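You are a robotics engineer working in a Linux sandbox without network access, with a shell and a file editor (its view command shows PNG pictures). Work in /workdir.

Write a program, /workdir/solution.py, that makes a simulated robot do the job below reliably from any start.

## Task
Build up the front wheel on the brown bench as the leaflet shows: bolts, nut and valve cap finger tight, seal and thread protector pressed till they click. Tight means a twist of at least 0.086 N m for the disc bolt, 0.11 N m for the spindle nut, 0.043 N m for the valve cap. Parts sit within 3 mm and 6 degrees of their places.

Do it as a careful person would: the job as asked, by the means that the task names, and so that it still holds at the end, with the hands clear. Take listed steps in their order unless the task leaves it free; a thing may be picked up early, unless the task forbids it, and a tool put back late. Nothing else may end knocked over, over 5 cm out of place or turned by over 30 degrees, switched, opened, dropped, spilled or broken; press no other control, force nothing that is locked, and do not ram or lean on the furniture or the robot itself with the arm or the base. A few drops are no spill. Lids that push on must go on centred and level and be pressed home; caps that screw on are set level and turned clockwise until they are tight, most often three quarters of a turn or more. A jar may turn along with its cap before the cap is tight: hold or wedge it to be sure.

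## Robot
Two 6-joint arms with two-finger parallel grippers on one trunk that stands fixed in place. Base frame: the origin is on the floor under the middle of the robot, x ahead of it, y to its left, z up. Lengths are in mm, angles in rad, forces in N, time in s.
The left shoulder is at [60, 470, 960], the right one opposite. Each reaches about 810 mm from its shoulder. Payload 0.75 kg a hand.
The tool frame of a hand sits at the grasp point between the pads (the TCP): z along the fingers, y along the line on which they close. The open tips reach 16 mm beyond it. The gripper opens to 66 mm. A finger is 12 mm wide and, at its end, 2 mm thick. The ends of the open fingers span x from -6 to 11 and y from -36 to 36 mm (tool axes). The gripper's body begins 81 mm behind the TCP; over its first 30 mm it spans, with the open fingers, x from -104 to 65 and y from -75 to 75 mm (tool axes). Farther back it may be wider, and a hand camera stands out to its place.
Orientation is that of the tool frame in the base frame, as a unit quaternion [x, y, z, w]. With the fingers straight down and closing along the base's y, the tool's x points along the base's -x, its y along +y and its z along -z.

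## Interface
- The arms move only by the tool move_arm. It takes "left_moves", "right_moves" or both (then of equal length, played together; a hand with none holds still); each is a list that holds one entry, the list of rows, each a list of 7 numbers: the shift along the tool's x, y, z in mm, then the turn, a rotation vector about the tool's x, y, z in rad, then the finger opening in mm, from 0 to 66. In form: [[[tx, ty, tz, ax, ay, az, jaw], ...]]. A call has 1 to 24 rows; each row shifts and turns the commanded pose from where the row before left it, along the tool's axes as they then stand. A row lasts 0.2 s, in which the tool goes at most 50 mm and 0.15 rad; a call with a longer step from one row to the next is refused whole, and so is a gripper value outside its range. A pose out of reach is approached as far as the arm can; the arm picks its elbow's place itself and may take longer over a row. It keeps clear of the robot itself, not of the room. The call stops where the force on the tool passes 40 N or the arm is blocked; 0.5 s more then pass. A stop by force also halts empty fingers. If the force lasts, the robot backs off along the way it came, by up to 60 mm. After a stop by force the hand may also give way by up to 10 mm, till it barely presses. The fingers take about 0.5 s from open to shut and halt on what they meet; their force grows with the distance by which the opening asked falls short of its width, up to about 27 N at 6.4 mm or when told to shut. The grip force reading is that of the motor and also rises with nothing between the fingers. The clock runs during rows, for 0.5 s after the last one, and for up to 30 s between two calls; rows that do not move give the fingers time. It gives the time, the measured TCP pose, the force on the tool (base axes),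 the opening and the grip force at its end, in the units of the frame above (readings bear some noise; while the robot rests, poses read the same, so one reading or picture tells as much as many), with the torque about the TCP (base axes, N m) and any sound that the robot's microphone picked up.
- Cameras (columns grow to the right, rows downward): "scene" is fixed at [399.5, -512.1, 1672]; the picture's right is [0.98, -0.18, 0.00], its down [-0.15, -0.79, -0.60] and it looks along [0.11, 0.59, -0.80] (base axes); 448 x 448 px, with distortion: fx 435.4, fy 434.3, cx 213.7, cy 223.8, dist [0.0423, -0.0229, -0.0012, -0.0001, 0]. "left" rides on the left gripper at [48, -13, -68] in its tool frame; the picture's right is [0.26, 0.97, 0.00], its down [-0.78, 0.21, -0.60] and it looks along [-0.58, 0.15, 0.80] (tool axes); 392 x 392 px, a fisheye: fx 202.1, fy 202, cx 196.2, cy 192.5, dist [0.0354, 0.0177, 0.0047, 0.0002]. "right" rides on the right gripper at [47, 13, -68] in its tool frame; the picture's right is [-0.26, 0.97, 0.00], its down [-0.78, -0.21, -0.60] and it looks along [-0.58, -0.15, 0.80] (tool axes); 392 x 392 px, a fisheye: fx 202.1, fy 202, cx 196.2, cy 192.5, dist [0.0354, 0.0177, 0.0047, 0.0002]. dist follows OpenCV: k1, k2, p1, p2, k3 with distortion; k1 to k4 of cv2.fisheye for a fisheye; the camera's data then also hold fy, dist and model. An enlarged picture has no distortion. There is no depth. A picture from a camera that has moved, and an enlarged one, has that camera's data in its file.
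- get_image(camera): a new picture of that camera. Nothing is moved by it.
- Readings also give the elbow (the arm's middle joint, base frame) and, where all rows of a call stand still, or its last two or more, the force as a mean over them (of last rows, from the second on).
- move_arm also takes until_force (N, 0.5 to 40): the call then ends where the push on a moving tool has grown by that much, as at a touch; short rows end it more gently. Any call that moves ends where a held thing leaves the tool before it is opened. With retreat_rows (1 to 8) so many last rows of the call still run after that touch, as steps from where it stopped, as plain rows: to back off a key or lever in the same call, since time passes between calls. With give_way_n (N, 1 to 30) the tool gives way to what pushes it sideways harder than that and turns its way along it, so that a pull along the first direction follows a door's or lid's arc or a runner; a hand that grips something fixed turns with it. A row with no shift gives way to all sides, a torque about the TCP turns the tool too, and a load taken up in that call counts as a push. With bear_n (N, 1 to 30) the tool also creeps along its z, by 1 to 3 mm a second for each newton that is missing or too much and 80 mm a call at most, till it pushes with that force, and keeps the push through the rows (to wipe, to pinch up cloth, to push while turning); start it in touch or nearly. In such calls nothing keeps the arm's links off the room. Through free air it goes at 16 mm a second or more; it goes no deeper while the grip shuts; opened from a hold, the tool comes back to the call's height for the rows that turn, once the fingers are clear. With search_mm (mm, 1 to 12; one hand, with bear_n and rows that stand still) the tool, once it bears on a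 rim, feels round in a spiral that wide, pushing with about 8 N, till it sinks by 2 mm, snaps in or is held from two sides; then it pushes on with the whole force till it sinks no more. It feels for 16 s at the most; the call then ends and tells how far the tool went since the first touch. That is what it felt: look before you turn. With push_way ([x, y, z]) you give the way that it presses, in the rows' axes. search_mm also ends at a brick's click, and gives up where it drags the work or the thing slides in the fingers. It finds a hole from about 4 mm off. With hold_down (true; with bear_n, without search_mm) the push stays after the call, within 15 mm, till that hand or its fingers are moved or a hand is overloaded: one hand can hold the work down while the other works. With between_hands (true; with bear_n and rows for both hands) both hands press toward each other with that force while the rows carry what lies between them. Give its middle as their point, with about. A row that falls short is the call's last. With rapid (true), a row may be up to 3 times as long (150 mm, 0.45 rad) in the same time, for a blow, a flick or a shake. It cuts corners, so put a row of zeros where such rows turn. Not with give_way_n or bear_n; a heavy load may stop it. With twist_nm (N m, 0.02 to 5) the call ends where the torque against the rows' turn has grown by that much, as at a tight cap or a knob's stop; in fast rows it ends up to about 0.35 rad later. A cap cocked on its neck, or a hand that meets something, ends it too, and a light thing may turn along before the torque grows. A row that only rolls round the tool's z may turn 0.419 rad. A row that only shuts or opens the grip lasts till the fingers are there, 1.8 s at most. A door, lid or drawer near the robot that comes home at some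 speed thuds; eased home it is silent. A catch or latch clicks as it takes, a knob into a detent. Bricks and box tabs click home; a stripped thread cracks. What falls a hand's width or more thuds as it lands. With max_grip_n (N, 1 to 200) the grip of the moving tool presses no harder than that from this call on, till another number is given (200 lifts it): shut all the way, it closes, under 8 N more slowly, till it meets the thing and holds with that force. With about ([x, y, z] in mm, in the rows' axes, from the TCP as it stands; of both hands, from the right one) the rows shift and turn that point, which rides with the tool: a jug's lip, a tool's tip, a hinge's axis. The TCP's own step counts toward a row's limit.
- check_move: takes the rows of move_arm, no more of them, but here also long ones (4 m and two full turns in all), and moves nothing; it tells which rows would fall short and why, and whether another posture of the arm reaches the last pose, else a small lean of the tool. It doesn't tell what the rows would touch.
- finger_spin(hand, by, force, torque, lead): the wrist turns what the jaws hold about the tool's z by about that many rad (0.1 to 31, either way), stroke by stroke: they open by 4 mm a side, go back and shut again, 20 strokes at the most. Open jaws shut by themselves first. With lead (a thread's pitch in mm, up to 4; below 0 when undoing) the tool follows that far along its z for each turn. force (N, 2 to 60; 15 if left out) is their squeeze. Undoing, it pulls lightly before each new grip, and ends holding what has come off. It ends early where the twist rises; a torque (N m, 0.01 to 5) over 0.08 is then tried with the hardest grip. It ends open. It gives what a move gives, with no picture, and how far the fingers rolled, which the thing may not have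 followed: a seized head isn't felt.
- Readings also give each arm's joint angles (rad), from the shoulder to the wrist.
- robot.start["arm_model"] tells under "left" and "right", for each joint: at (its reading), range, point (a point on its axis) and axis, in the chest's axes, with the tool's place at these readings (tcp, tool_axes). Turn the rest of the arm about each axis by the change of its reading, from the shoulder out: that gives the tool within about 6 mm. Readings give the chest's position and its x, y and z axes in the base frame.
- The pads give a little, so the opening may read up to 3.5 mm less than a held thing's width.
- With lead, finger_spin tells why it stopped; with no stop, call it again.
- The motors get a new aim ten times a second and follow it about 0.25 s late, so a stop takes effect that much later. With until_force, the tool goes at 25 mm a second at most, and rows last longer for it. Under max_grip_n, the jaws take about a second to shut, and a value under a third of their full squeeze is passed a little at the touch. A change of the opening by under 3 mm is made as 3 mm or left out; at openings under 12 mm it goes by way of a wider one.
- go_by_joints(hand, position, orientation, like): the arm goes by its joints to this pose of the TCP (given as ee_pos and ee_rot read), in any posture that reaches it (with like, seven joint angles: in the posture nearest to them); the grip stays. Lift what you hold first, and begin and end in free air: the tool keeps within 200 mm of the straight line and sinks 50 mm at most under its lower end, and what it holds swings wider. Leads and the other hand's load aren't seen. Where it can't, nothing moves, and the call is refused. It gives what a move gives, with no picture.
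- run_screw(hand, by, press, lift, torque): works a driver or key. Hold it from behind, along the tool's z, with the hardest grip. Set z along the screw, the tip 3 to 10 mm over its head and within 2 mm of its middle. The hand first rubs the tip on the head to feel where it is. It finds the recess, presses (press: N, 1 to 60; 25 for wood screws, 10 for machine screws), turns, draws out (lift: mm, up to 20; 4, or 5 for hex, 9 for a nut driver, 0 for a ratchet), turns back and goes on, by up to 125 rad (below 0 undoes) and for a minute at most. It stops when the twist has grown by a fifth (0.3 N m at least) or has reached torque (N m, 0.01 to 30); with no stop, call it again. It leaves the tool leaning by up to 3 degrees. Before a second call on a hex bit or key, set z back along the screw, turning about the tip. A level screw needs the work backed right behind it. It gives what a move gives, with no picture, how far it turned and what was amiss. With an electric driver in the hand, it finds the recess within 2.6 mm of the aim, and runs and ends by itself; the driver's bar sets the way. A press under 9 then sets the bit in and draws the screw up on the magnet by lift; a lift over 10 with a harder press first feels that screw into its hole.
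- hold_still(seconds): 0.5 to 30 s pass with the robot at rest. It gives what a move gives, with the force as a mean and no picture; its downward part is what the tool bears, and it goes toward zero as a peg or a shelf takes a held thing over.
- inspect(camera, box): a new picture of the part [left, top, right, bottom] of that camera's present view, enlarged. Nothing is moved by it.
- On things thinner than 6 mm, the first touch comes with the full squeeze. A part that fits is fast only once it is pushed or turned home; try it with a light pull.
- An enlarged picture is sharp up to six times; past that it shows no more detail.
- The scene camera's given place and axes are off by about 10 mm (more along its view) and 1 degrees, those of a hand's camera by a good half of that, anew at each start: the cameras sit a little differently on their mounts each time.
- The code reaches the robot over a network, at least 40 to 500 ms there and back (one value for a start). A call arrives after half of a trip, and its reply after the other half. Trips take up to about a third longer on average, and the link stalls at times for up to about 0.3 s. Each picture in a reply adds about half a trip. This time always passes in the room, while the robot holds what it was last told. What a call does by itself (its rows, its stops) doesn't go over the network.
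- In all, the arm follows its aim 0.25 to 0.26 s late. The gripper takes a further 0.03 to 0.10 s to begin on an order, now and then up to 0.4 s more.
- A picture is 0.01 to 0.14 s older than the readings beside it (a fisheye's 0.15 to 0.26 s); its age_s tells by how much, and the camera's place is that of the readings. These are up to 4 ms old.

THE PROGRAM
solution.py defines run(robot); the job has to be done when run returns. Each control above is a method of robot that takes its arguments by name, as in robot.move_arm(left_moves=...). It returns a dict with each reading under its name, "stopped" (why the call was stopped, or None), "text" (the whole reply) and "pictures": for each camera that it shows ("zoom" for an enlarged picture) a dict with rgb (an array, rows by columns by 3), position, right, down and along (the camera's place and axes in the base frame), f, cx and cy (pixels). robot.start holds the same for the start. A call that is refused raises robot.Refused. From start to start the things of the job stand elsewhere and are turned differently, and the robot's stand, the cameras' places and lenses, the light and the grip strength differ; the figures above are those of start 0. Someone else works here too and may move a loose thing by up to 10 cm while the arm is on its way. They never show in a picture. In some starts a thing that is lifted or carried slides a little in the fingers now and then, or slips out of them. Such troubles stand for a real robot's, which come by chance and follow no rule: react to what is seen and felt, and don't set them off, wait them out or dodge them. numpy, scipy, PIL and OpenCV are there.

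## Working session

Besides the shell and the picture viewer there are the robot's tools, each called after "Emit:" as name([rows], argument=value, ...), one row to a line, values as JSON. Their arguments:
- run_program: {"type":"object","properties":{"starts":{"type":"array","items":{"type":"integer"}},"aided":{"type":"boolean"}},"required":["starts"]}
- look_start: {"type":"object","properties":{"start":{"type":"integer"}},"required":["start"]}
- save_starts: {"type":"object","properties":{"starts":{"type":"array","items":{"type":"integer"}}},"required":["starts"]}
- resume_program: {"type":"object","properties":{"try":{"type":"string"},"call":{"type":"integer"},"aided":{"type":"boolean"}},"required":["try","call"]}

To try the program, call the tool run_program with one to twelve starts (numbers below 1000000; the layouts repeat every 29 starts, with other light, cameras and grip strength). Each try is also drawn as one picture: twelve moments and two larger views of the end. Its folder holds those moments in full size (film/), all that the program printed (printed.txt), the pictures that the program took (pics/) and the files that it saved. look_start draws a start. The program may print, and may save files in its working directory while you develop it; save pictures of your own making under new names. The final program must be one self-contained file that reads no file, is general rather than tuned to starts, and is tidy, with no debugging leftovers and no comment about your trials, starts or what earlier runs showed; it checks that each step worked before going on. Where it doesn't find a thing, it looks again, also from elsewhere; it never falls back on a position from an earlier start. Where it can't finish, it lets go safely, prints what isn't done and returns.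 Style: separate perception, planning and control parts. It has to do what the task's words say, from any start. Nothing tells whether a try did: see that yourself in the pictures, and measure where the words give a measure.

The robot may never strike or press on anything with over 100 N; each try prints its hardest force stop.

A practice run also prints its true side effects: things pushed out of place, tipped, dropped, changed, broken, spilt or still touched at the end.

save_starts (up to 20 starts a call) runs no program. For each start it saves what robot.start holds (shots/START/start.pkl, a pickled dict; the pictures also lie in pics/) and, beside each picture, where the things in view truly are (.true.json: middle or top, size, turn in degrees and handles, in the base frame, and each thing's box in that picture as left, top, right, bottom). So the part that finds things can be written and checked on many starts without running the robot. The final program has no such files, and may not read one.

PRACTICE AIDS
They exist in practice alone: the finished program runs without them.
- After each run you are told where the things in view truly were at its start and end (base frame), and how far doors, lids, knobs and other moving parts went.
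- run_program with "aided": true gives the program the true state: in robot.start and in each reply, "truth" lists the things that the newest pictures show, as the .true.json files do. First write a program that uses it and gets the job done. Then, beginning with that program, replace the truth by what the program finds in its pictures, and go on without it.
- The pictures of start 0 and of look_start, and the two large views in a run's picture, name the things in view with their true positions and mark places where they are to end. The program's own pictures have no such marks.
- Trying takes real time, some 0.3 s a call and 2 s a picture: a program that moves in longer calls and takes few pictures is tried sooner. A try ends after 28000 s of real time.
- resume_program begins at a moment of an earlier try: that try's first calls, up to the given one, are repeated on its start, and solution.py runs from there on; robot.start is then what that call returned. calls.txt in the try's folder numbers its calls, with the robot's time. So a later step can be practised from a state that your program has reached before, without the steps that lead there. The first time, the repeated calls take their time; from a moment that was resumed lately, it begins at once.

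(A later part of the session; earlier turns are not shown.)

```bash
cd /workdir; cat src/j_steps.py
```

```text
# =====================================================================================
# Control: the steps of the leaflet
# =====================================================================================

class Fitter:
    """Sets parts on the wheel with the left hand and presses them home."""

    def __init__(self, shop):
        self.shop, self.room, self.hand = shop, shop.room, shop.left
        self.arm, self.eye, self.planner = shop.left.arm, shop.left.eye, shop.left.planner
        self.started = {}       # the parts that are on the wheel, with the stroke that suits each
        self.errors = {}        # by how much each threaded part is seen too high

    def on_spindle(self, z):
        return self.room.hub + (z - FLANGE) * UP

    def bring(self, kind, angle=0.0):
        """Fetches a part for the spindle; gives the turn that the hand can make there."""
        self.shop.watch_wheel()
        return self.fetch(kind, self.planner.strokes(
            self.room.hub, (FLANGE, SPINDLE_TOP + kind.toe + 15), kind.width + 9, angle))

    def fetch(self, kind, strokes):
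        if not strokes:
            raise Trouble(f"the place of the {kind.name} is out of reach")
        self.shop.fetch(kind, [stroke.lean for stroke in strokes[:4]
                               if stroke.merit > strokes[0].merit - 0.1])
        say("fetched", kind.name, self.hand.lean / DEG)
        return min(strokes, key=lambda stroke: abs(stroke.lean - self.hand.lean))

    def enter(self, mouth, yaw, depth=8.0):
        """Starts the held part on the pin, or in the hole, that has its mouth there."""
        arm, hand = self.arm, self.hand
        hover = max(14, SPINDLE_TOP - 6 - mouth[2] - hand.part.kind.toe) * UP
        arm.travel(hand.tool_for(mouth + hover, yaw))
        for radius in (0.7, 1.1, 1.6, 0.7, 2.0):
            hand.see_hold()
            tool = hand.tool_for(mouth, yaw)
            arm.settle(shifted(tool, 4 * UP), hand.foot, side=0.7, height=1.2)
            for offset in (0 * UP, *(-radius * level(yaw + np.array([0, 1, -1, 2]) * np.pi / 2))):
                arm.approach(shifted(tool, offset - 3 * UP))
                say("try", offset, arm.at(hand.foot) - mouth)
                if arm.at(hand.foot)[2] < mouth[2] - 1.5:
                    break
            arm.shift((3 - depth) * UP, step=2)
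            hand.see_hold()
            say("in", arm.at(hand.foot) - mouth)
            if arm.at(hand.foot)[2] < mouth[2] - 0.4 * depth:
                return
            arm.move(shifted(tool, hover), step=5)
        raise Trouble(f"the {hand.part.kind.name} doesn't go in its place")

    def start(self, name, stroke, mouth, depth=8.0):
        """Sets the held part on the wheel, after which it's no longer one of the loose ones."""
        self.enter(mouth, stroke.entry, depth)
        part = self.hand.part
        part.pose = pose(at=mouth - depth * UP)
        self.shop.parts.remove(part)
        self.shop.mounted.append(part)
        self.started[name] = part, stroke

    def lower(self, z):
        """Slides the held part down till its underside is at this height."""
        part = self.hand.part
        part.pose[2, 3] = z
        self.arm.move(self.hand.tool_for(part.place, yaw_of(self.arm.goal)), step=4)

    def twist(self, point, yaw, lean, force, offset=0.0):
        """Turns the hand to this heading while its point, kept on the spindle's axis, bears down."""
        arm, start = self.arm, yaw_of(self.arm.goal)
        place = self.on_spindle(arm.at(point)[2]) + offset
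        tool = hand_pose(place, start, lean, point)
        return arm.follow([tool] * 3 + poses_round(tool, place, wrap(yaw - start)),
                          push=-force * UP, point=point)

    def tamp(self, stroke, opening, top, done):
        """Bears down with a fingertip on each side of the spindle, harder and harder."""
        arm, force, offset = self.arm, 12, np.zeros(3)
        arm.grip(opening)
        for _ in range(12):
            arm.settle(hand_pose(self.on_spindle(top + 6), stroke.middle, stroke.lean), side=1,
                       height=2)
            arm.shift(-7 * UP, step=3)
            for yaw in (stroke.first, stroke.last, stroke.middle):
                stopped = self.twist(TOE, yaw, stroke.lean, force, offset)
                miss = arm.at(TOE) - self.on_spindle(top)
                offset[:2] = np.clip(offset[:2] - 0.5 * miss[:2], -4, 4)
                say("tamp", force, miss, top + miss[2], arm.force)
                if stopped or done(top + miss[2]) or length(miss[:2]) > 3.5:
                    break
            arm.relax()
            force, top = min(force + 3 * (miss[2] > -1.5), 28), top + miss[2]
            if done(top) and (self.clicked() or miss[2] > -0.7):
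                break
        arm.rise(max(top, SPINDLE_TOP) + 10)

    def see_height(self, part, above):
        """Looks, from other sides if need be, for a part that is at most so far over its seat."""
        seat = SEATS[part.kind]
        self.arm.jaw = self.arm.OPEN
        for _, tool in self.planner.views(part.place * [1, 1, 0] + 885 * UP, 160)[:12:3]:
            self.arm.travel(tool)
            if self.eye.check_height(part, seat - 2, seat + above):
                return part.place[2] - seat
        raise Trouble(f"the {part.kind.name} isn't to be seen in its place")

    def check_seat(self, part):
        if self.see_height(part, 6) > 2.5:
            raise Trouble(f"the {part.kind.name} stands proud of its seat")

    def slip_on(self, kind):
        """Carries a loose part down the spindle, as far as the fingers can follow it."""
        if kind not in self.started:
            self.start(kind, self.bring(kind), self.on_spindle(SPINDLE_TOP))
            self.lower(max(SEATS[kind] + 1, SPIGOT + 4 - kind.toe))
            self.hand.let_go(SPINDLE_TOP)
        self.check_seat(self.started[kind][0])

    def start_bearing(self):
        """Works the tight bearing down the spindle by twisting it to and fro."""
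        arm, hand, stroke, force = self.arm, self.hand, self.bring(BEARING, 50 * DEG), 8
        self.start(BEARING, stroke, self.on_spindle(SPINDLE_TOP))
        self.lower(884)
        for count in range(24):
            before = arm.at(TOE)[2]
            self.twist(hand.foot, (stroke.first, stroke.last)[count % 2], stroke.lean, force)
            say("twist", force, arm.at(hand.foot) - self.on_spindle(0), arm.force, arm.width)
            force += 1.5 * (before - arm.at(TOE)[2] < 1.5)
            if arm.at(TOE)[2] < SPIGOT + 1 or force > 19 or not hand.holds():
                break
        arm.relax()
        hand.let_go(SPINDLE_TOP)

    def fit_bearing(self):
        if BEARING not in self.started:
            self.start_bearing()
        part, stroke = self.started[BEARING]
        self.see_height(part, 40)
        self.tamp(stroke, 16, part.top[2], lambda top: top < BEARING_TOP + 1.2)
        self.check_seat(part)

    def fit_seal(self):
        arm, hand = self.arm, self.hand
        if SEAL not in self.started:
            stroke = self.bring(SEAL, 20 * DEG)
            arm.sounds.clear()
            self.start(SEAL, stroke, self.on_spindle(SPINDLE_TOP))
            arm.settle(hand.tool_for(self.on_spindle(SPIGOT + 5), stroke.entry), hand.foot)
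            self.lower(SPIGOT - 1)
            hand.let_go(SPINDLE_TOP)
        self.click_home(*self.started[SEAL], opening=26)

    def fit_protector(self):
        arm, hand = self.arm, self.hand
        if PROTECTOR not in self.started:
            stroke = self.bring(PROTECTOR, 20 * DEG)
            arm.sounds.clear()
            self.start(PROTECTOR, stroke, self.on_spindle(SPINDLE_TOP), 5)
            for force in takewhile(lambda _: not self.clicked() and hand.holds(), (6, 10, 14, 18)):
                self.twist(hand.foot, stroke.entry, stroke.lean, force)
                say("push", force, arm.at(hand.foot) - self.on_spindle(0), arm.force, arm.width)
            arm.relax()
            hand.let_go(SPINDLE_TOP + 12)
        self.click_home(*self.started[PROTECTOR], opening=3)

    def clicked(self):
        return any(word in sound for sound in self.arm.sounds for word in ("snap", "click"))

    def click_home(self, part, stroke, opening):
        if not self.clicked():
            self.see_height(part, 14)
            self.tamp(stroke, opening, part.top[2], lambda _: self.clicked())
        if not self.clicked():
            raise Trouble(f"the {part.kind.name} doesn't click home")
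        self.check_seat(part)

    def turn(self, part, stroke):
        """Makes one clockwise stroke and swings back; tells whether the fingers had the part."""
        arm, kind, thread = self.arm, part.kind, THREADS[part.kind]
        swing, spread = stroke.tools(part.place, part.place[2] + thread.toe), stroke.spread(stroke.first)
        if not arm.is_at(swing[0], PAD, 1.6, 1.2):
            arm.settle(swing[0], PAD, side=1.6, height=1.2)
        opening = arm.jaw
        if not -4.5 < arm.grip(thread.pinch + spread) - kind.width - spread < 5.5:
            say("missed", arm.width, arm.at(PAD) - apply(swing[0], PAD))
            arm.grip(opening)
            return False
        say("grip", arm.width, arm.at(PAD) - apply(swing[0], PAD))
        arm.jaw = thread.pinch
        stopped = arm.follow(swing[1:], **({} if stroke.brace is None else {"twist_nm": 2}))
        say("  end", arm.width, arm.at(PAD) - apply(swing[-1], PAD), yaw_of(arm.tool) / DEG, arm.force, arm.torque[2])
        back = [tool for tool in swing[::-1] if wrap(yaw_of(tool) - yaw_of(arm.goal)) > 0.02]
        arm.follow(back or swing[:1], opening=opening)
        return not stopped

    def gauge(self, part, stroke):
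        """The height of a threaded part, seen the same way every time, or None."""
        seen, z, thread = Part(part.kind, part.pose), part.place[2], THREADS[part.kind]
        toe = thread.catch + thread.toe + 2 + 60 * max(0, stroke.lean - 20 * DEG)
        self.arm.move(stroke.tools(part.place, toe)[0])
        return seen.place[2] if self.eye.check_height(seen, z - 4, z + 5) else None

    def screw(self, part, stroke):
        """Turns a part down to its seat, and on till the fingers have long been slipping on it."""
        arm, kind, seat, thread = self.arm, part.kind, SEATS[part.kind], THREADS[part.kind]
        feed, heights, misses = thread.pitch * (stroke.first - stroke.last) / (2 * np.pi), [], 0
        say("stroke", stroke.lean / DEG, stroke.first / DEG, stroke.last / DEG, stroke.brace)
        arm.jaw = 1.15 * kind.width + 8 + stroke.spread(stroke.first)
        arm.travel(stroke.tools(part.place, SPINDLE_TOP + 5)[0])
        while len(heights) < 16 and misses < 4:
            height = self.gauge(part, stroke)
            if height is None:
                misses += 2
            else:
                heights.append(height)
                error = self.errors.setdefault(part, np.clip(height - thread.catch, -2, 2))
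                part.pose[2, 3] = np.clip(height - error / 2, seat, thread.catch)
                if is_tight(heights, thread.pitch) and height - error < seat + 1.6:
                    return arm.rise(SPINDLE_TOP + 10)
            strokes = np.ceil(thread.pitch / feed - 0.1)
            while strokes and misses < 4:
                if self.turn(part, stroke):
                    strokes, misses = strokes - 1, max(0, misses - 0.2)
                    part.pose[2, 3] = max(seat, part.place[2] - feed)
                else:
                    misses += 1
        raise Trouble(f"the {kind.name} doesn't come tight")

    def start_thread(self, name, stroke, mouth, depth):
        self.start(name, stroke, mouth, depth)
        self.lower(THREADS[self.hand.part.kind].catch - 1)
        self.hand.let_go(SPINDLE_TOP - 5)

    def fit_bolt(self, number):
        if number not in self.started:
            self.shop.watch_wheel()
            mouth = apply(self.room.wheel, BOLT_HOLES[number] + DISC_THICKNESS * UP)
            self.start_thread(number, self.fetch(BOLT, self.planner.bolt_strokes(mouth)), mouth, 8)
        self.screw(*self.started[number])

    def fit_nut(self):
        if NUT not in self.started:
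            self.start_thread(NUT, self.bring(NUT, 120 * DEG), self.on_spindle(SPINDLE_TOP), 6)
        self.screw(*self.started[NUT])

    def find_valve(self):
        self.shop.watch_wheel()
        stem = Part(STEM, pose(at=apply(self.room.wheel, VALVE) - STEM.height * UP))
        for _, tool in self.planner.views(stem.top, 150)[:12:3]:
            self.arm.travel(tool)
            if self.eye.check_standing(stem, 6):
                say("valve", stem.top - apply(self.room.wheel, VALVE))
                return stem.top
        raise Trouble("the valve isn't to be seen")

    def fit_cap(self):
        if CAP not in self.started:
            mouth = self.find_valve()
            stroke = self.fetch(CAP, self.planner.strokes(mouth, (870, 900), 22, 150 * DEG))
            self.start_thread(CAP, stroke, mouth, 5)
        self.screw(*self.started[CAP])


def is_tight(heights, pitch):
    """Whether a part, measured after each turn's worth of strokes, has stopped sinking."""
    near_end = np.flatnonzero(np.array(heights) < np.mean(heights[-2:]) + 0.5 * pitch)[0]
    rate = (heights[0] - heights[near_end]) / near_end if near_end else pitch / 2
    return (len(heights) - 1 - near_end) * rate > 1.3 * pitch


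class DiscStep:
    """Carries the brake disc to the hub and works it into its seat."""
    WEIGHT = 6.0

    def __init__(self, shop):
        self.shop, self.room = shop, shop.room
        self.arm, self.eye, self.planner = shop.left.arm, shop.left.eye, shop.left.planner

    def fit(self):
        disc, self.shop.disc = self.shop.disc, None
        if disc is not None or self.see_on_hub() is None:
            disc = self.shop.seek_disc() if disc is None else disc
            self.shop.watch_wheel()
            self.bring(disc)
        seat = inverse(self.room.wheel) @ self.seat()
        self.shop.hub_shape = disc_shape().moved(seat) + solid(13, 0, 50)

    def see_on_hub(self):
        self.arm.jaw = self.arm.OPEN
        for _, tool in self.planner.views(self.room.hub, 190)[:9:3]:
            self.arm.travel(tool)
            disc = self.eye.find_disc_on_hub(self.room.wheel)
            if disc is not None:
                return disc
        return None

    def check_grip(self):
        if self.arm.width < 18:
            raise Trouble("the brake disc isn't in the fingers")

    def bring(self, disc):
        arm, plan = self.arm, plan_disc(self.planner, disc)
        if plan is None:
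            raise Trouble("no way to carry the brake disc")
        grip, release = plan
        say("plan", plan_disc.note)
        arm.jaw = 33
        arm.travel(nudged(disc @ grip, [0, 0, -45, 0, 0, 0]))
        disc = self.eye.check_disc([disc @ pose(rot_z(a * DEG)) for a in (0, -3, 3, -6, 6)], 15)
        if disc is None:
            raise Trouble("the brake disc isn't where it was")
        arm.settle(nudged(disc @ grip, [0, 0, -24, 0, 0, 0]), DISC_PAD, side=1.5, height=2)
        arm.settle(disc @ grip, DISC_PAD, side=1, height=1)
        arm.grip(0)
        self.check_grip()
        arm.load = apply(inverse(arm.tool) @ disc, post_points((0, 0), 110, -15, 0, 2))
        arm.weight = self.WEIGHT
        self.room.posts.pop("disc", None)
        try:
            arm.shift(40 * UP, step=5)
            self.set_down(release)
        except Trouble:
            self.check_grip()
            arm.rise(SPINDLE_TOP + 20)
            self.set_down(disc @ grip)
            raise

    def set_down(self, tool):
        arm = self.arm
        self.check_grip()
        arm.travel(shifted(tool, 55 * UP), step=20)
        self.check_grip()
        say("over", arm.width, arm.at(DISC_PAD) - apply(arm.goal, DISC_PAD), self.eye.look(arm.at(), 100) and "")
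        arm.settle(shifted(tool, 48 * UP), DISC_PAD, side=2.2, height=3)
        arm.settle(shifted(tool, 6 * UP), DISC_PAD, side=2, height=2)
        arm.move(tool, step=2)
        arm.weight /= 2
        arm.move(tool)
        say("down", arm.width, arm.at(DISC_PAD) - apply(tool, DISC_PAD))
        arm.load, arm.weight = (), 0.0
        arm.grip(31)
        arm.move(nudged(tool, [0, 0, -25, 0, 0, 0]), step=5)
        arm.rise(SPINDLE_TOP + 10)

    def seat(self):
        """Pulls the disc by a spoke onto the spigot and its holes over the hub's; gives its pose."""
        arm, grip = self.arm, spoke_grip(self.planner)
        for attempt in range(10):
            seat, disc = self.room.wheel @ pose(at=DISC_THICKNESS * UP), self.see_on_hub()
            if disc is None:
                raise Trouble("the brake disc isn't on the hub")
            miss = twist_between(seat, disc)
            say("disc", miss / [1, 1, 1, DEG, DEG, DEG])
            centred = length(miss[:3]) < 2.2 and tilt_of(disc) < 0.8 * DEG
            if centred and length(miss[:2]) + 40 * abs(miss[5]) < 0.8 + 0.1 * attempt:
                return disc
            arm.jaw = 24
            arm.travel(shifted(disc @ grip, 40 * UP))
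            arm.settle(shifted(disc @ grip, 17 * UP), side=1.2, height=2)
            arm.settle(disc @ grip, side=1, height=2)
            if arm.grip(0) > 8:
                goal = seat @ inverse(disc) @ arm.tool
                goal = shifted(goal, (arm.tool - goal)[2, 3] * UP)
                arm.load, arm.weight = [inverse(grip)[:3, 3]], self.WEIGHT / 2
                if centred:
                    arm.drag(goal, TOE, 4, near=0.3)
                else:
                    arm.drag(goal, arm.load[0], 14, near=0.3)
                arm.load, arm.weight = (), 0.0
                arm.relax()
            arm.grip(24)
            arm.rise(DISC_TOP + 12)
        raise Trouble("the brake disc doesn't sit in its seat")
```

```bash
cd /workdir; cat dev/rig.py dev/show.py dev/mv.py
```

```text
"""dev harness: logs calls, pictures and fits; checkpoints"""
from core import *
import core, zlib, io, traceback
LOG=[];KINDS={'tube':TUBE,'bearing':BEARING,'seal':SEAL,'bolt':BOLT,'collar':COLLAR,'washer':WASHER,'nut':NUT,'cap':CAP,'protector':PROTECTOR}
def start_no(): return int(''.join(ch for ch in os.getcwd().split('start')[-1].split('_')[0] if ch.isdigit()))
def where():
    f=sys._getframe(2);n=[]
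    while f and f.f_code.co_name!='run': n.append(f.f_code.co_name);f=f.f_back
    return '/'.join(x for x in n[::-1] if x not in('send','command','follow','approach','<lambda>','call','logged'))
class Proxy:
    def __init__(s,robot,n=0): s._r,s.n,s.start,s.Refused,s.t=robot,n,robot.start,robot.Refused,robot.start.get('time_s',0);Proxy.me=s
    def __getattr__(s,name):
        def call(**k):
            s.n+=1;w=where()
            try: r=getattr(s._r,name)(**k)
            except s.Refused as e: LOG.append(dict(kind='refused',n=s.n,t=s.t,where=w,text=str(e)));say('refused',w[-40:],str(e)[:90]);raise
            s.t=r.get('time_s',s.t);s.truth=r.get('truth');s.reply=r
            if name in('inspect','get_image'):
                d=list(r['pictures'].values())[0];LOG.append(dict(kind='pic',n=s.n,t=s.t,where=w,h=k['camera'],id=id(d['rgb']),p={**d,'rgb':cv2.imencode('.jpg',d['rgb'],[cv2.IMWRITE_JPEG_QUALITY,92])[1]},truth=s.truth,fits=[]))
            else:
                LOG.append(dict(kind='move',n=s.n,t=s.t,where=w,name=name,args=k,r={a:b for a,b in r.items() if a not in('pictures','truth','text')}))
                if r['stopped'] or r.get('heard'): say('>>',w[-40:],str(r['stopped'])[:80],r.get('heard') or '')
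            return r
        return call
def say(*a,loud=False):
    t=f'[{Proxy.me.n} {Proxy.me.t:.0f}s] '+' '.join('%.2f'%x if isinstance(x,float) else str(x) for x in a)
    open('said.txt','a').write(t+'\n')
    if loud or a[0]=='CHECKPOINT': print(t)
core.say=say
def entry(picture): return next((e for e in LOG[::-1] if e.get('id')==id(picture.rgb)),None)
_ss=core.search_shape
def _search(picture,shape,*a,**k):
    f=_ss(picture,shape,*a,**k);e=entry(picture)
    if e is None: e=dict(kind='pic',n=Proxy.me.n,t=Proxy.me.t,where='check_fingers/x',h='x',p={**picture.data,'rgb':cv2.imencode('.png',picture.rgb)[1]},fits=[]) if hasattr(Proxy,'me') else {};LOG.append(e)
    if e: e['fits'].append((shape.edges.astype(np.float32),shape.walls,shape.solids,f.from_camera,f.support,f.in_view))
    return f
core.search_shape=search_shape=_search
_fh=core.fit_held
def _held(picture,shape,tool,hold):
    f=_fh(picture,shape,tool,hold);e=entry(picture)
    if e: e['fits'].append((shape.edges.astype(np.float32),shape.walls,shape.solids,f.from_camera,f.support,f.in_view));e.update(hold=hold)
    return f
core.fit_held=_held
_look=Eye.look
def logged(s,X,*a,**k):
    p=_look(s,X,*a,**k);entry(p).update(camera=p.camera,free=zlib.compress(np.packbits(p.free>.5).tobytes()),w=s.arm.width,tool=s.arm.tool,at=np.array(X));return p
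Eye.look=logged
_read=Arm.read
def read(s,r):
    if s.side+'_ee_pos' not in r: r=s.robot.hold_still(seconds=.5)
    _read(s,r)
    if LOG and LOG[-1]['kind']=='move' and hasattr(s,'goal'): LOG[-1].update(h=s.side,tool=s.tool,goal=s.goal,q=s.joints,aim=s.linkage.joints(s.aim),lag=s.lag.copy(),push=s.push.copy())
    return r
Arm.read=read
class P(pickle.Pickler):
    def persistent_id(s,o): return 'robot' if isinstance(o,Proxy) else o.name if isinstance(o,Kind) else None
class U(pickle.Unpickler):
    def persistent_load(s,i): return getattr(Proxy,'me',None) if i=='robot' else next(k for k in vars(core).values() if isinstance(k,Kind) and k.name==i)
def checkpoint(shop,name):
    shop.left.arm.wait();P(open(f'state_{Proxy.me.n}.pkl','wb')).dump(shop);say('CHECKPOINT',name)
def state(run,n='*'): return U(open(sorted(glob.glob(f'/workdir/runs/{run}/state_{n}.pkl'),key=os.path.getmtime)[-1],'rb')).load()
def restore(run,n): Proxy.me.n=n;return state(run,n)
def guarded(f):
    def run(robot):
        t0=time.process_time()
        try: f(Proxy(robot))
        except Exception: say(' < '.join(f'{f.name}:{f.lineno}' for f in traceback.extract_tb(sys.exc_info()[2])[:0:-1]),repr(sys.exc_info()[1]),loud=True)
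        pickle.dump(LOG,open('log.pkl','wb'));say('end; cpu',round(time.process_time()-t0))
    return run
def picture_of(e):
    p=Picture({**e['p'],'rgb':cv2.imdecode(e['p']['rgb'],1)})
    if 'camera' in e: p.camera=e['camera'];p.free=np.unpackbits(np.frombuffer(zlib.decompress(e['free']),np.uint8) if isinstance(e['free'],bytes) else e['free'])[:p.free.size].reshape(p.free.shape).astype(np.float32)
    if 'between_fingers' in e['where'] or 'check_held' in e['where']: p.screens=[FINGER_FACES@pose(np.diag([1,s,1]),[0,-e['w']/2,0])@inverse(e['tool'])@e['camera'] for s in(-1,1)]
    return p
def kind_of(name): return next((k for n,k in KINDS.items() if name.endswith(n)),None)
def true_parts(st): return [Part(kind_of(t['name']),pose(rot_z((t['yaw']+90)*DEG),[*t['centre'][:2],{BOLT:746,WASHER:754}.get(kind_of(t['name']),740)])) for n,t in things(st) if kind_of(t['name'])]
def things(st):
    from plan1 import things;return things(st%29)
def tr(name,truth=None): return [(t['centre'],t['yaw'],t['tilt'],t['foot_top_z']) for t in truth or Proxy.me.truth or [] if name in t['name']]
def scene(X,radius):
    sc=Picture(pickle.load(open(f'/workdir/shots/{start_no()%29}/start.pkl','rb'))['pictures']['scene']);X=np.array(X,float)
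    hw=max(sc.scale_at(X)*radius,20);uv=np.clip(sc.pixels(X),hw,448-hw);Proxy.me.inspect(camera='scene',box=[int(v) for v in (*(uv-hw),*(uv+hw))])
def true_room(st):
    room=Room();room.wheel=pose(at=[*HUBS[st%29],865.]);hub=room.hub;parts=true_parts(st)
    for p in parts: room.note(p)
    room.posts['hub']=[(*hub[:2],50,869),(*hub[:2],6,910),(hub[0]-171.4,hub[1]-15,4,877.2)]
    return room,hub,parts
def checkpoint(shop,name):
    shop.left.arm.wait();shop.stage=name;shop.t=Proxy.me.t;P(open(f'state_{Proxy.me.n}.pkl','wb')).dump(shop);say('cp',name);print(f'{name}@{Proxy.me.n}',end=' ')
def auto(robot):
    """the workshop of the checkpoint at which this try resumes, or a new one"""
    if robot.start['time_s']<1: shop=Workshop(robot);shop.stage=None;return shop
    for f in sorted(glob.glob(f'/workdir/runs/0[4-9]*_start{start_no()}/state_*.pkl')+glob.glob(f'/workdir/runs/[1-9]*_start{start_no()}/state_*.pkl'))[::-1]:
        shop=U(open(f,'rb')).load()
        if np.abs(shop.left.arm.posture-robot.start['left_joint angles']).max()<.01 and abs(getattr(shop,'t',0)-robot.start['time_s'])<.6:
            robot.n=int(f.split('_')[-1][:-4]);return shop
def stages(shop,steps):
    names=[None]+[n for n,_ in steps]
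    for n,f in steps[names.index(shop.stage):]:
        for k in range(3):
            try: f();break
            except Lost as e:
                say('TROUBLE',n,e,loud=True)
                if k==2: raise
                shop.recover(e)
        checkpoint(shop,n)
_say=say
def say(*a,loud=False):
    if a[0]=='TROUBLE':
        a=a+('@'+'<'.join(f.name for f in traceback.extract_tb(a[1].__traceback__)[:0:-1][:4]),);say.n=getattr(say,'n',0)+1
        pickle.dump(LOG,open('log.pkl','wb'))
        if say.n>int(open('/workdir/dev/maxtrouble').read()): _say(*a,loud=True);raise RuntimeError('dev stop')
    if a[0]=='height': a=a+([(t[3][0],t[1]) for t in tr(a[1].split()[-1]) if t[3][0]>780],)
    _say(*a,loud=loud)
core.say=say
# show.py RUN cols size [words in where] [a:b slice] [n1-n2 call range]
from rig import *
import re
run=sys.argv[1] if sys.argv[1]!='last' else os.path.basename(sorted(glob.glob('/workdir/runs/*'))[-1])
A=sys.argv[4:];sl=[t for t in A if ':' in t];rg=[tuple(map(int,t.split('-'))) for t in A if re.fullmatch(r'\d+-\d+',t)];tags=[t for t in A if t[0].isalpha()]
ims=[]
for run in run.split(','):
  L=[e for e in load(run+'*') if e['kind']=='pic' and 'dist' not in e['p'] and (not tags or any(t in e['where']+e['h'] for t in tags)) and (not rg or any(a<=e['n']<=b for a,b in rg))]
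  if sl: L=eval('L['+sl[0]+']')
  for e in L:
    p=picture_of(e);F=sorted(e['fits'],key=lambda f:-f[4])[:1]
    im=draw(p,[(Shape(f[0].astype(float),*f[1:3]),p.camera@f[3]) for f in F if not os.environ.get('RAW')],1)
    im=cv2.resize(im,(int(sys.argv[3]),)*2,interpolation=cv2.INTER_AREA);cv2.putText(im,f"{e['n']}{e['h'][0]} {([''] + e['where'].split('/'))[-2].replace('check_','')} "+' '.join('%.2f'%f[4] for f in F),(2,12),0,.4,(255,255,0));ims.append(im)
sheet(ims,int(sys.argv[2]))
# mv.py RUN a b [thing]: the moves between two calls, toe from the hub
from rig import *
run=sys.argv[1] if sys.argv[1]!='last' else os.path.basename(sorted(glob.glob('/workdir/runs/*'))[-1]);a,b=map(int,sys.argv[2:4])
hub=state('*_start'+run.split('start')[1]).room.hub*[1,1,0];np.set_printoptions(precision=1)
for e in load(run):
    if a<=e['n']<=b and e['kind']=='move' and 'tool' in e and e['name']!='hold_still' and not('settle' in e['where'] and e['name']=='move_arm'):
        h=e['h'];print(e['n'],e['where'][-18:],apply(e['tool'],TOE)-hub,'goal',apply(e['goal'],TOE)-hub,'y%d l%d'%(yaw_of(e['tool'])/DEG,lean_of(e['tool'])/DEG),e['r'][h+'_gripper_width'],np.round(e['r'][h+'_wrist_force']),(e['r']['stopped'] or '')[:50],e['r'].get('heard') or '')
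    elif a<=e['n']<=b and e['kind']=='pic' and sys.argv[4:]: print(e['n'],tr(sys.argv[4],e['truth']))
```

```bash
cd /workdir; cat src/g_arm.py src/h_handling.py src/k_main.py
```

```text
# =====================================================================================
# Control: one soft arm
# =====================================================================================

class Trouble(Exception):
    """A step didn't work."""


class Lost(Trouble):
    """A part isn't where it was thought to be."""

    def __init__(self, part, where):
        super().__init__(f"the {part.kind.name} isn't {where}")
        self.part = part


class Arm:
    """Moves one hand to true poses, allowing for its joints' friction, sag and give."""
    PLAY = np.array([2.6, 6.5, 5, 2.5, 3, 3]) * 1e-3        # rad by which friction holds joints back
    DRAG = np.array([1, 1, 0, 5]) * 1e-3                    # more of it, to the N m of the arm's weight
    STICK = np.array([0.6, 1, 1, 0.7, 1, 0.7])              # how much of that outlasts a row
    SAG = np.array([2.35, 1.9, 8, 3]) * 1e-3                # rad to the N m of the arm's weight
    GIVE = np.array([14.5, 4.1, 3.2, 19, 11, 90]) * 1e-3    # rad to the N m of a load
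    RUN_UP = np.array([-3, 12, -10, -3, -5, -3]) * 1e-3     # the last motion before a precise stop
    OPEN = 66.0

    def __init__(self, robot, side, calibration, planner):
        self.robot, self.side, self.calibration, self.planner = robot, side, calibration, planner
        self.linkage = planner.linkage
        self.jaw, self.load, self.weight, self.sounds = self.OPEN, (), 0.0, []
        self.lag = np.zeros(6)
        self.read(robot.start)
        self.rest()

    def read(self, reply):
        def reading(name):
            return np.array(reply[f"{self.side}_{name}"], float)

        axes = Rotation.from_quat(reading("ee_rot")).as_matrix()
        self.joints = self.linkage.joints(pose(axes, reading("ee_pos")))
        self.posture, self.force = reading("joint angles"), reading("wrist_force")
        self.width, self.torque = float(reading("gripper_width")), reading("wrist_torque")
        self.still = False
        if reply.get("heard"):
            self.sounds.append(str(reply["heard"]))
        return reply

    @property
    def tool(self):
        return self.calibration.true_tool(self.side, self.joints)

    def at(self, point=TOE):
        return apply(self.tool, point)

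    def send(self, aims, **options):
        """Plays commanded poses as rows; tells why that was stopped, or None."""
        rows, before = [], self.aim
        for aim in aims:
            hop = twist_between(before, aim)
            count = int(max(length(hop[:3]) / 45, length(hop[3:]) / 0.145)) + 1
            for step in poses_between(before, aim, count):
                rows.append((step, [float(v) for v in (*twist_between(before, step), self.jaw)]))
                before = step
        for first in range(0, len(rows), 24):
            batch = rows[first:first + 24]
            self.aim = batch[-1][0]
            moves = {f"{self.side}_moves": [[row for _, row in batch]]}
            reply = self.read(self.robot.move_arm(**moves, **options))
            if reply["stopped"] or "out of reach" in reply["text"]:
                self.rest()
                return reply["stopped"] or "out of reach"
        return None

    def command(self, aim):
        """Sets the commanded pose outright, which suits only one that is very near."""
        try:
            self.aim, before = aim, self.aim
            self.read(self.robot.go_by_joints(
                hand=self.side, position=aim[:3, 3].tolist(), like=self.posture.tolist(),
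                orientation=Rotation.from_matrix(aim[:3, :3]).as_quat().tolist()))
        except self.robot.Refused:
            self.aim = before
            return False
        return True

    def rest(self):
        """Takes the present pose as the commanded one, which a stop leaves unknown."""
        self.goal, self.way, self.push = self.tool, np.zeros(6), np.zeros(3)
        self.aim = self.linkage.tool(self.joints)
        self.command(self.aim_for(self.joints))

    def give(self, q, push, point):
        """How far the joints yield when this point of the hand pushes with that force."""
        levers = self.linkage.jacobian(q, apply(self.linkage.tool(q), point))[:3] / 1000
        return self.GIVE * (push @ levers)

    def aim_for(self, q, point=TOE):
        """The command under which the joints come to these readings, the way they now move."""
        torques = self.calibration.weight_torques(self.side, q)
        play = self.PLAY + np.r_[0, self.DRAG * np.abs(torques), 0]
        lag = self.lag * (1 if self.weight else (1 + self.way * np.sign(self.RUN_UP)) / 2)
        give = self.give(q, self.push, point)
        if self.weight:
            give += self.give(q, self.weight * UP, np.mean(self.load, 0))
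        return self.linkage.tool(q + lag + play * self.way + give - np.r_[0, self.SAG * torques, 0])

    def follow(self, tools, push=(0, 0, 0), point=TOE, opening=None, **options):
        """Takes any new opening and goes through the poses, while the push changes by 5 N a row."""
        start, change = self.push, np.array(push, float) - self.push
        rise = max(1, int(np.ceil(length(change) / 5)))
        aims, before = [], self.calibration.joints_for(self.side, self.goal)
        tools = list(tools) + [tools[-1]] * (rise - len(tools))
        path = [self.calibration.joints_for(self.side, tool) for tool in tools]
        if np.any(path < np.minimum(JOINT_LOW, before) - 0.12) or np.any(path > JOINT_HIGH + 0.1):
            raise Trouble(f"the {self.side} arm can't take a pose that the step needs")
        for row, q in enumerate(path):
            self.way, before = np.clip(self.STICK * self.way + (q - before) / 0.004, -1, 1), q
            self.push = start + change * min(1, (row + 1) / rise)
            aims.append(self.aim_for(q, point))
        if opening is not None:
            self.jaw, aims = opening, [self.aim] + aims
        self.goal = tools[-1]
        return self.send(aims, **options)

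    def move(self, tool, step=12.0, **options):
        """Goes straight, by so many mm a row."""
        hop = twist_between(self.goal, tool)
        count = int(max(length(hop[:3]) / step, length(hop[3:]) / 0.08)) + 1
        return self.follow(poses_between(self.goal, tool, count), **options)

    def shift(self, by, **options):
        return self.move(shifted(self.goal, by), **options)

    def rise(self, height):
        """Goes straight up till the toes are truly this high."""
        for _ in range(4):
            if self.at()[2] < height:
                self.move(self.planner.lifted(self.goal, height + 4 - self.at()[2]), step=8)

    def bear_with(self, stopped, count):
        """Near full stretch the joints' friction alone may pass for a force and stop the arm."""
        if count > 3 or self.joints[2] > 1.15 or "force" not in stopped:
            raise Trouble(f"the {self.side} arm was {stopped}")

    def travel(self, tool, step=35.0):
        """Goes there round what is in the way."""
        self.lag = 0.7 * self.lag
        for count in range(1, 9):
            stopped = self.follow(self.planner.route(self.goal, tool, max(self.jaw, self.width),
                                                     self.load, step))
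            if not stopped:
                return
            self.bear_with(stopped, count)

    def approach(self, tool):
        """Comes to a near pose with each joint on the same side of its friction every time."""
        q = self.calibration.joints_for(self.side, tool)
        self.way = -np.sign(self.RUN_UP)
        stopped = self.send([self.aim_for(q - self.RUN_UP)])
        if stopped:
            return stopped
        self.goal, self.way = tool, np.sign(self.RUN_UP)
        return None if self.command(self.aim_for(q)) else self.send([self.aim_for(q)])

    def is_at(self, tool, point, side, height, slack=1.0):
        miss = self.at(point) - apply(tool, point)
        return max(length(miss[:2]) / side, abs(miss[2]) / height,
                   length(twist_between(self.tool, tool)[3:]) / DEG) < slack

    def settle(self, tool, point=TOE, side=0.7, height=1.2):
        """Corrects the command, in free air, till the point is about that near to its place."""
        stops, lag = 0, self.lag
        for slack in (1, 1, 1.1, 1.25, 1.4, 1.6, 1.8, 2, 2.5, 3):
            far = length(twist_between(self.goal, tool) * [1, 1, 1, 100, 100, 100]) > 3
            stopped = (far or self.weight or self.push.any()) and self.move(tool, step=8)
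            if not (stopped or self.weight or side > 1.3 and self.is_at(tool, point, side, height)):
                stopped = self.approach(tool)
            if stopped:
                stops += 1
                self.bear_with(stopped, stops)
            elif self.is_at(tool, point, side, height, slack):
                return
            else:
                self.learn(0.9 if length(self.at(point) - apply(tool, point)) > 1.5 else 0.5)
        say("unsettled", self.at(point) - apply(tool, point))
        self.lag = lag

    def learn(self, gain):
        miss = self.calibration.joints_for(self.side, self.goal) - self.joints
        self.lag = np.clip(self.lag + gain * miss, -0.025, 0.025)

    def drag(self, tool, point, limit, near=0.4):
        """Pulls a held thing level with a growing force till the point is at its place."""
        push = np.zeros(3)
        for _ in range(12):
            stopped = self.move(tool, step=3, push=push, point=point)
            miss = (apply(tool, point) - self.at(point))[:2]
            if stopped or length(miss) < near:
                break
            levers = self.linkage.jacobian(self.joints, self.at(point))[:2]
            push[:2] += 700 * np.linalg.solve(levers * self.GIVE @ levers.T, miss)
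            push *= min(1, limit / length(push))

    def relax(self):
        """Stops pushing on what the hand touches."""
        self.move(self.tool)

    def grip(self, opening):
        self.jaw = np.clip(opening, 0, self.OPEN)
        self.send([self.aim])
        return self.width

    def wait(self, seconds=0.5):
        self.read(self.robot.hold_still(seconds=seconds))
        self.still = True

    def come_to_rest(self):
        if not self.still:
            self.wait(0.6)


# =====================================================================================
# Control: taking, carrying and setting down the small parts
# =====================================================================================

class Hand:
    """An arm with its camera and what it holds."""

    def __init__(self, arm, eye):
        self.arm, self.eye, self.planner, self.room = arm, eye, arm.planner, arm.planner.room
        self.part, self.hold = None, None

    @property
    def foot(self):
        """The middle of the held part's underside, in the tool's frame."""
        return self.hold[:3, 3]

    @property
    def lean(self):
        """The lean at which the held part is upright."""
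        return lean_of(inverse(self.hold))

    def park(self, lean=10 * DEG):
        """Stands out of the other arm's way."""
        tool = hand_pose(self.planner.linkage.shoulder + [260 + 200 * np.sin(lean), 0, 40], 0, lean)
        if not np.allclose(tool, self.arm.goal):
            self.arm.travel(tool)

    def find_fingers(self):
        pictures = []
        for lean in np.array([10, 30, 50, 20, 40, 0]) * DEG:
            self.park(lean)
            pictures.append(self.eye.look_at_fingers())
            if len(pictures) > 2 and self.eye.check_fingers(pictures, 1 - 0.06 * len(pictures)):
                return
        raise Trouble(f"the {self.arm.side} camera can't make out the fingers")

    def grasp_for(self, part, leans=None):
        """The best plain grip with one of these leans; without them, the best of any sort."""
        kind, ignore = part.kind, (part, part.stand)
        grasp = self.planner.grasp(kind, part.place, LEANS if leans is None else leans,
                                   heading(part.pose[:3, 0]), ignore)
        if grasp.tool is None and leans is None:
            return self.planner.cramped_grasp(kind, part.place, ignore)
        return grasp

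    def hover(self, part, leans):
        """Stands some way over the grip on a part; gives the poses that lead from there to here."""
        grasp = self.grasp_for(part, leans)
        if grasp.tool is None:
            raise Trouble(f"no free way to the {part.kind.name}")
        way = self.planner.way_out(grasp, 16, (part, part.stand))
        self.arm.jaw = grasp.opening
        self.arm.travel(way[-1])
        return way

    def see(self, part, reach):
        if not self.eye.check_standing(part, reach):
            raise Lost(part, "where it was")
        self.room.note(part)

    def glance(self, place):
        """Notes any parts that have come to stand round this place."""
        middle = np.array([place[0], place[1], BENCH])
        found = self.eye.find_parts(self.eye.look(middle + 10 * UP, 80), middle,
                                    self.room.small_posts())
        for part in likeliest_parts([item for item in found if item[0] > 1.2], []):
            say("glance", part.kind.name, part.place)
            self.room.note(part)

    def glance_ahead(self, place):
        """Looks, past the held part, at the place where it is to stand."""
        yaw = self.planner.bearing_of(place)
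        tools = [hand_pose(place + height * UP - back * level(yaw + turn), yaw + turn, self.lean)
                 for height, back, turn in product((130, 160), (60, 30, 0), (0, 0.5, -0.5))]
        self.arm.travel(max(tools, key=lambda tool: (
            self.planner.reaches(tool), min(self.planner.clearance(tool, 40, load=self.arm.load), 25))))
        self.glance(place)

    def take(self, part, leans=None):
        arm, kind = self.arm, part.kind
        clear, part.landmark = int((kind.height - kind.toe + 9) / 5), None
        self.hover(part, leans)
        self.see(part, 22)
        self.glance(part.place)
        way, planned = self.hover(part, leans), part.place
        arm.follow(way[clear::2][::-1])
        self.see(part, 5)
        way = [shifted(tool, part.place - planned) for tool in way]
        arm.settle(way[clear], PAD, side=1.5, height=2)
        arm.follow(way[clear - 1::-1])
        arm.settle(way[0], PAD, side=0.9, height=0.9)
        self.part, self.hold = part, hold_of(arm.tool, part)
        arm.grip(kind.squeeze)
        arm.load = apply(self.hold, post_points((0, 0), kind.width / 2, 0, kind.height, 2))
        del self.room.posts[part]
        arm.follow(way[1:6] + way[6::2])
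        self.check_grip()

    def holds(self):
        """A hard part shows in the opening; a soft one may have to be seen."""
        kind = self.part.kind
        if kind.squeeze:
            return (self.arm.width > kind.squeeze + 0.8
                    or self.eye.check_held(kind, self.hold) is not None)
        return kind.width - 5 < self.arm.width < kind.width + 3

    def check_grip(self):
        if not self.holds():
            raise Lost(self.part, "in the fingers")

    def see_hold(self):
        self.check_grip()
        seen = self.eye.check_held(self.part.kind, self.hold)
        say("hold", self.part.kind.name, self.arm.width, None if seen is None else twist_between(self.hold, seen) / [1, 1, 1, DEG, DEG, DEG])
        if seen is not None:
            self.hold = seen

    def tool_for(self, place, yaw):
        """The tool's pose in which the held part stands upright at this place."""
        return pose(rot_z(yaw), place) @ inverse(self.hold)

    def put(self, place, turn, stand=None):
        """Sets the held part down on the bench or in a stand."""
        arm, part = self.arm, self.part
        tool = self.planner.grasp(part.kind, place, [self.lean], turn, [stand]).tool
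        if tool is None:
            raise Trouble(f"no way to set the {part.kind.name} down")
        yaw, depth = yaw_of(tool), stand.top[2] - place[2] if stand else 0
        arm.travel(shifted(tool, (depth + 20) * UP))
        self.see_hold()
        tool = self.tool_for(place, yaw)
        arm.settle(shifted(tool, (depth + 5) * UP), self.foot, side=1.0)
        arm.move(shifted(tool, -UP), step=3)
        if arm.at(self.foot)[2] > place[2] + 1.2:
            arm.shift(-4 * UP, step=2)
        say("put", part.kind.name, arm.at(self.foot) - place)
        if arm.at(self.foot)[2] > place[2] + 3:
            raise Trouble(f"something is in the way of the {part.kind.name}")
        part.pose, part.landmark, part.stand = pose(rot_z(yaw), place), None, stand
        self.room.note(part)
        self.let_go(part.top[2])

    def let_go(self, top):
        """Opens the fingers and lifts them over this height."""
        self.arm.grip(self.part.kind.width + 9)
        self.part, self.arm.load = None, ()
        self.arm.rise(top + 10)

    def withdraw(self):
        """Lifts the hand away from whatever it was at."""
        arm = self.arm
        arm.weight = 0.0
        arm.relax()
        if self.part is None:
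            arm.load = ()
            arm.grip(arm.width + 9)
        arm.rise(SPINDLE_TOP + 20 + (self.part.kind.toe if self.part else 0))
        if self.part is None:
            arm.grip(arm.OPEN)


# =====================================================================================
# The job
# =====================================================================================

def leaflet(shop):
    """The steps in their order, each with what it achieves."""
    fitter = Fitter(shop)
    return [("finding the wheel", shop.get_bearings),
            ("finding the parts", shop.survey),
            (TUBE.name, partial(fitter.slip_on, TUBE)),
            (BEARING.name, fitter.fit_bearing),
            (SEAL.name, fitter.fit_seal),
            ("brake disc", DiscStep(shop).fit),
            *((f"{BOLT.name} {n + 1}", partial(fitter.fit_bolt, n)) for n in range(4)),
            (COLLAR.name, partial(fitter.slip_on, COLLAR)),
            (WASHER.name, partial(fitter.slip_on, WASHER)),
            (NUT.name, fitter.fit_nut),
            (CAP.name, fitter.fit_cap),
            (PROTECTOR.name, fitter.fit_protector)]


def carry_out(shop, step):
    """Tries a step a few times; gives the trouble that remains, or None."""
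    trouble = None
    for _ in range(5):
        try:
            if trouble is not None:
                shop.recover(trouble)
            return step()
        except Trouble as error:
            say("TROUBLE", error, loud=True)
            trouble = error
    return trouble


def run(robot):
    shop = Workshop(robot)
    steps = leaflet(shop)
    for index, (_, step) in enumerate(steps):
        trouble = carry_out(shop, step)
        if trouble is not None:
            print(f"Not done, as {trouble}: {', '.join(name for name, _ in steps[index:])}")
            break
    try:
        shop.clear_hands()
        for hand in shop.hands:
            hand.park()
    except Trouble as trouble:
        print(f"The hands aren't clear, as {trouble}")
```

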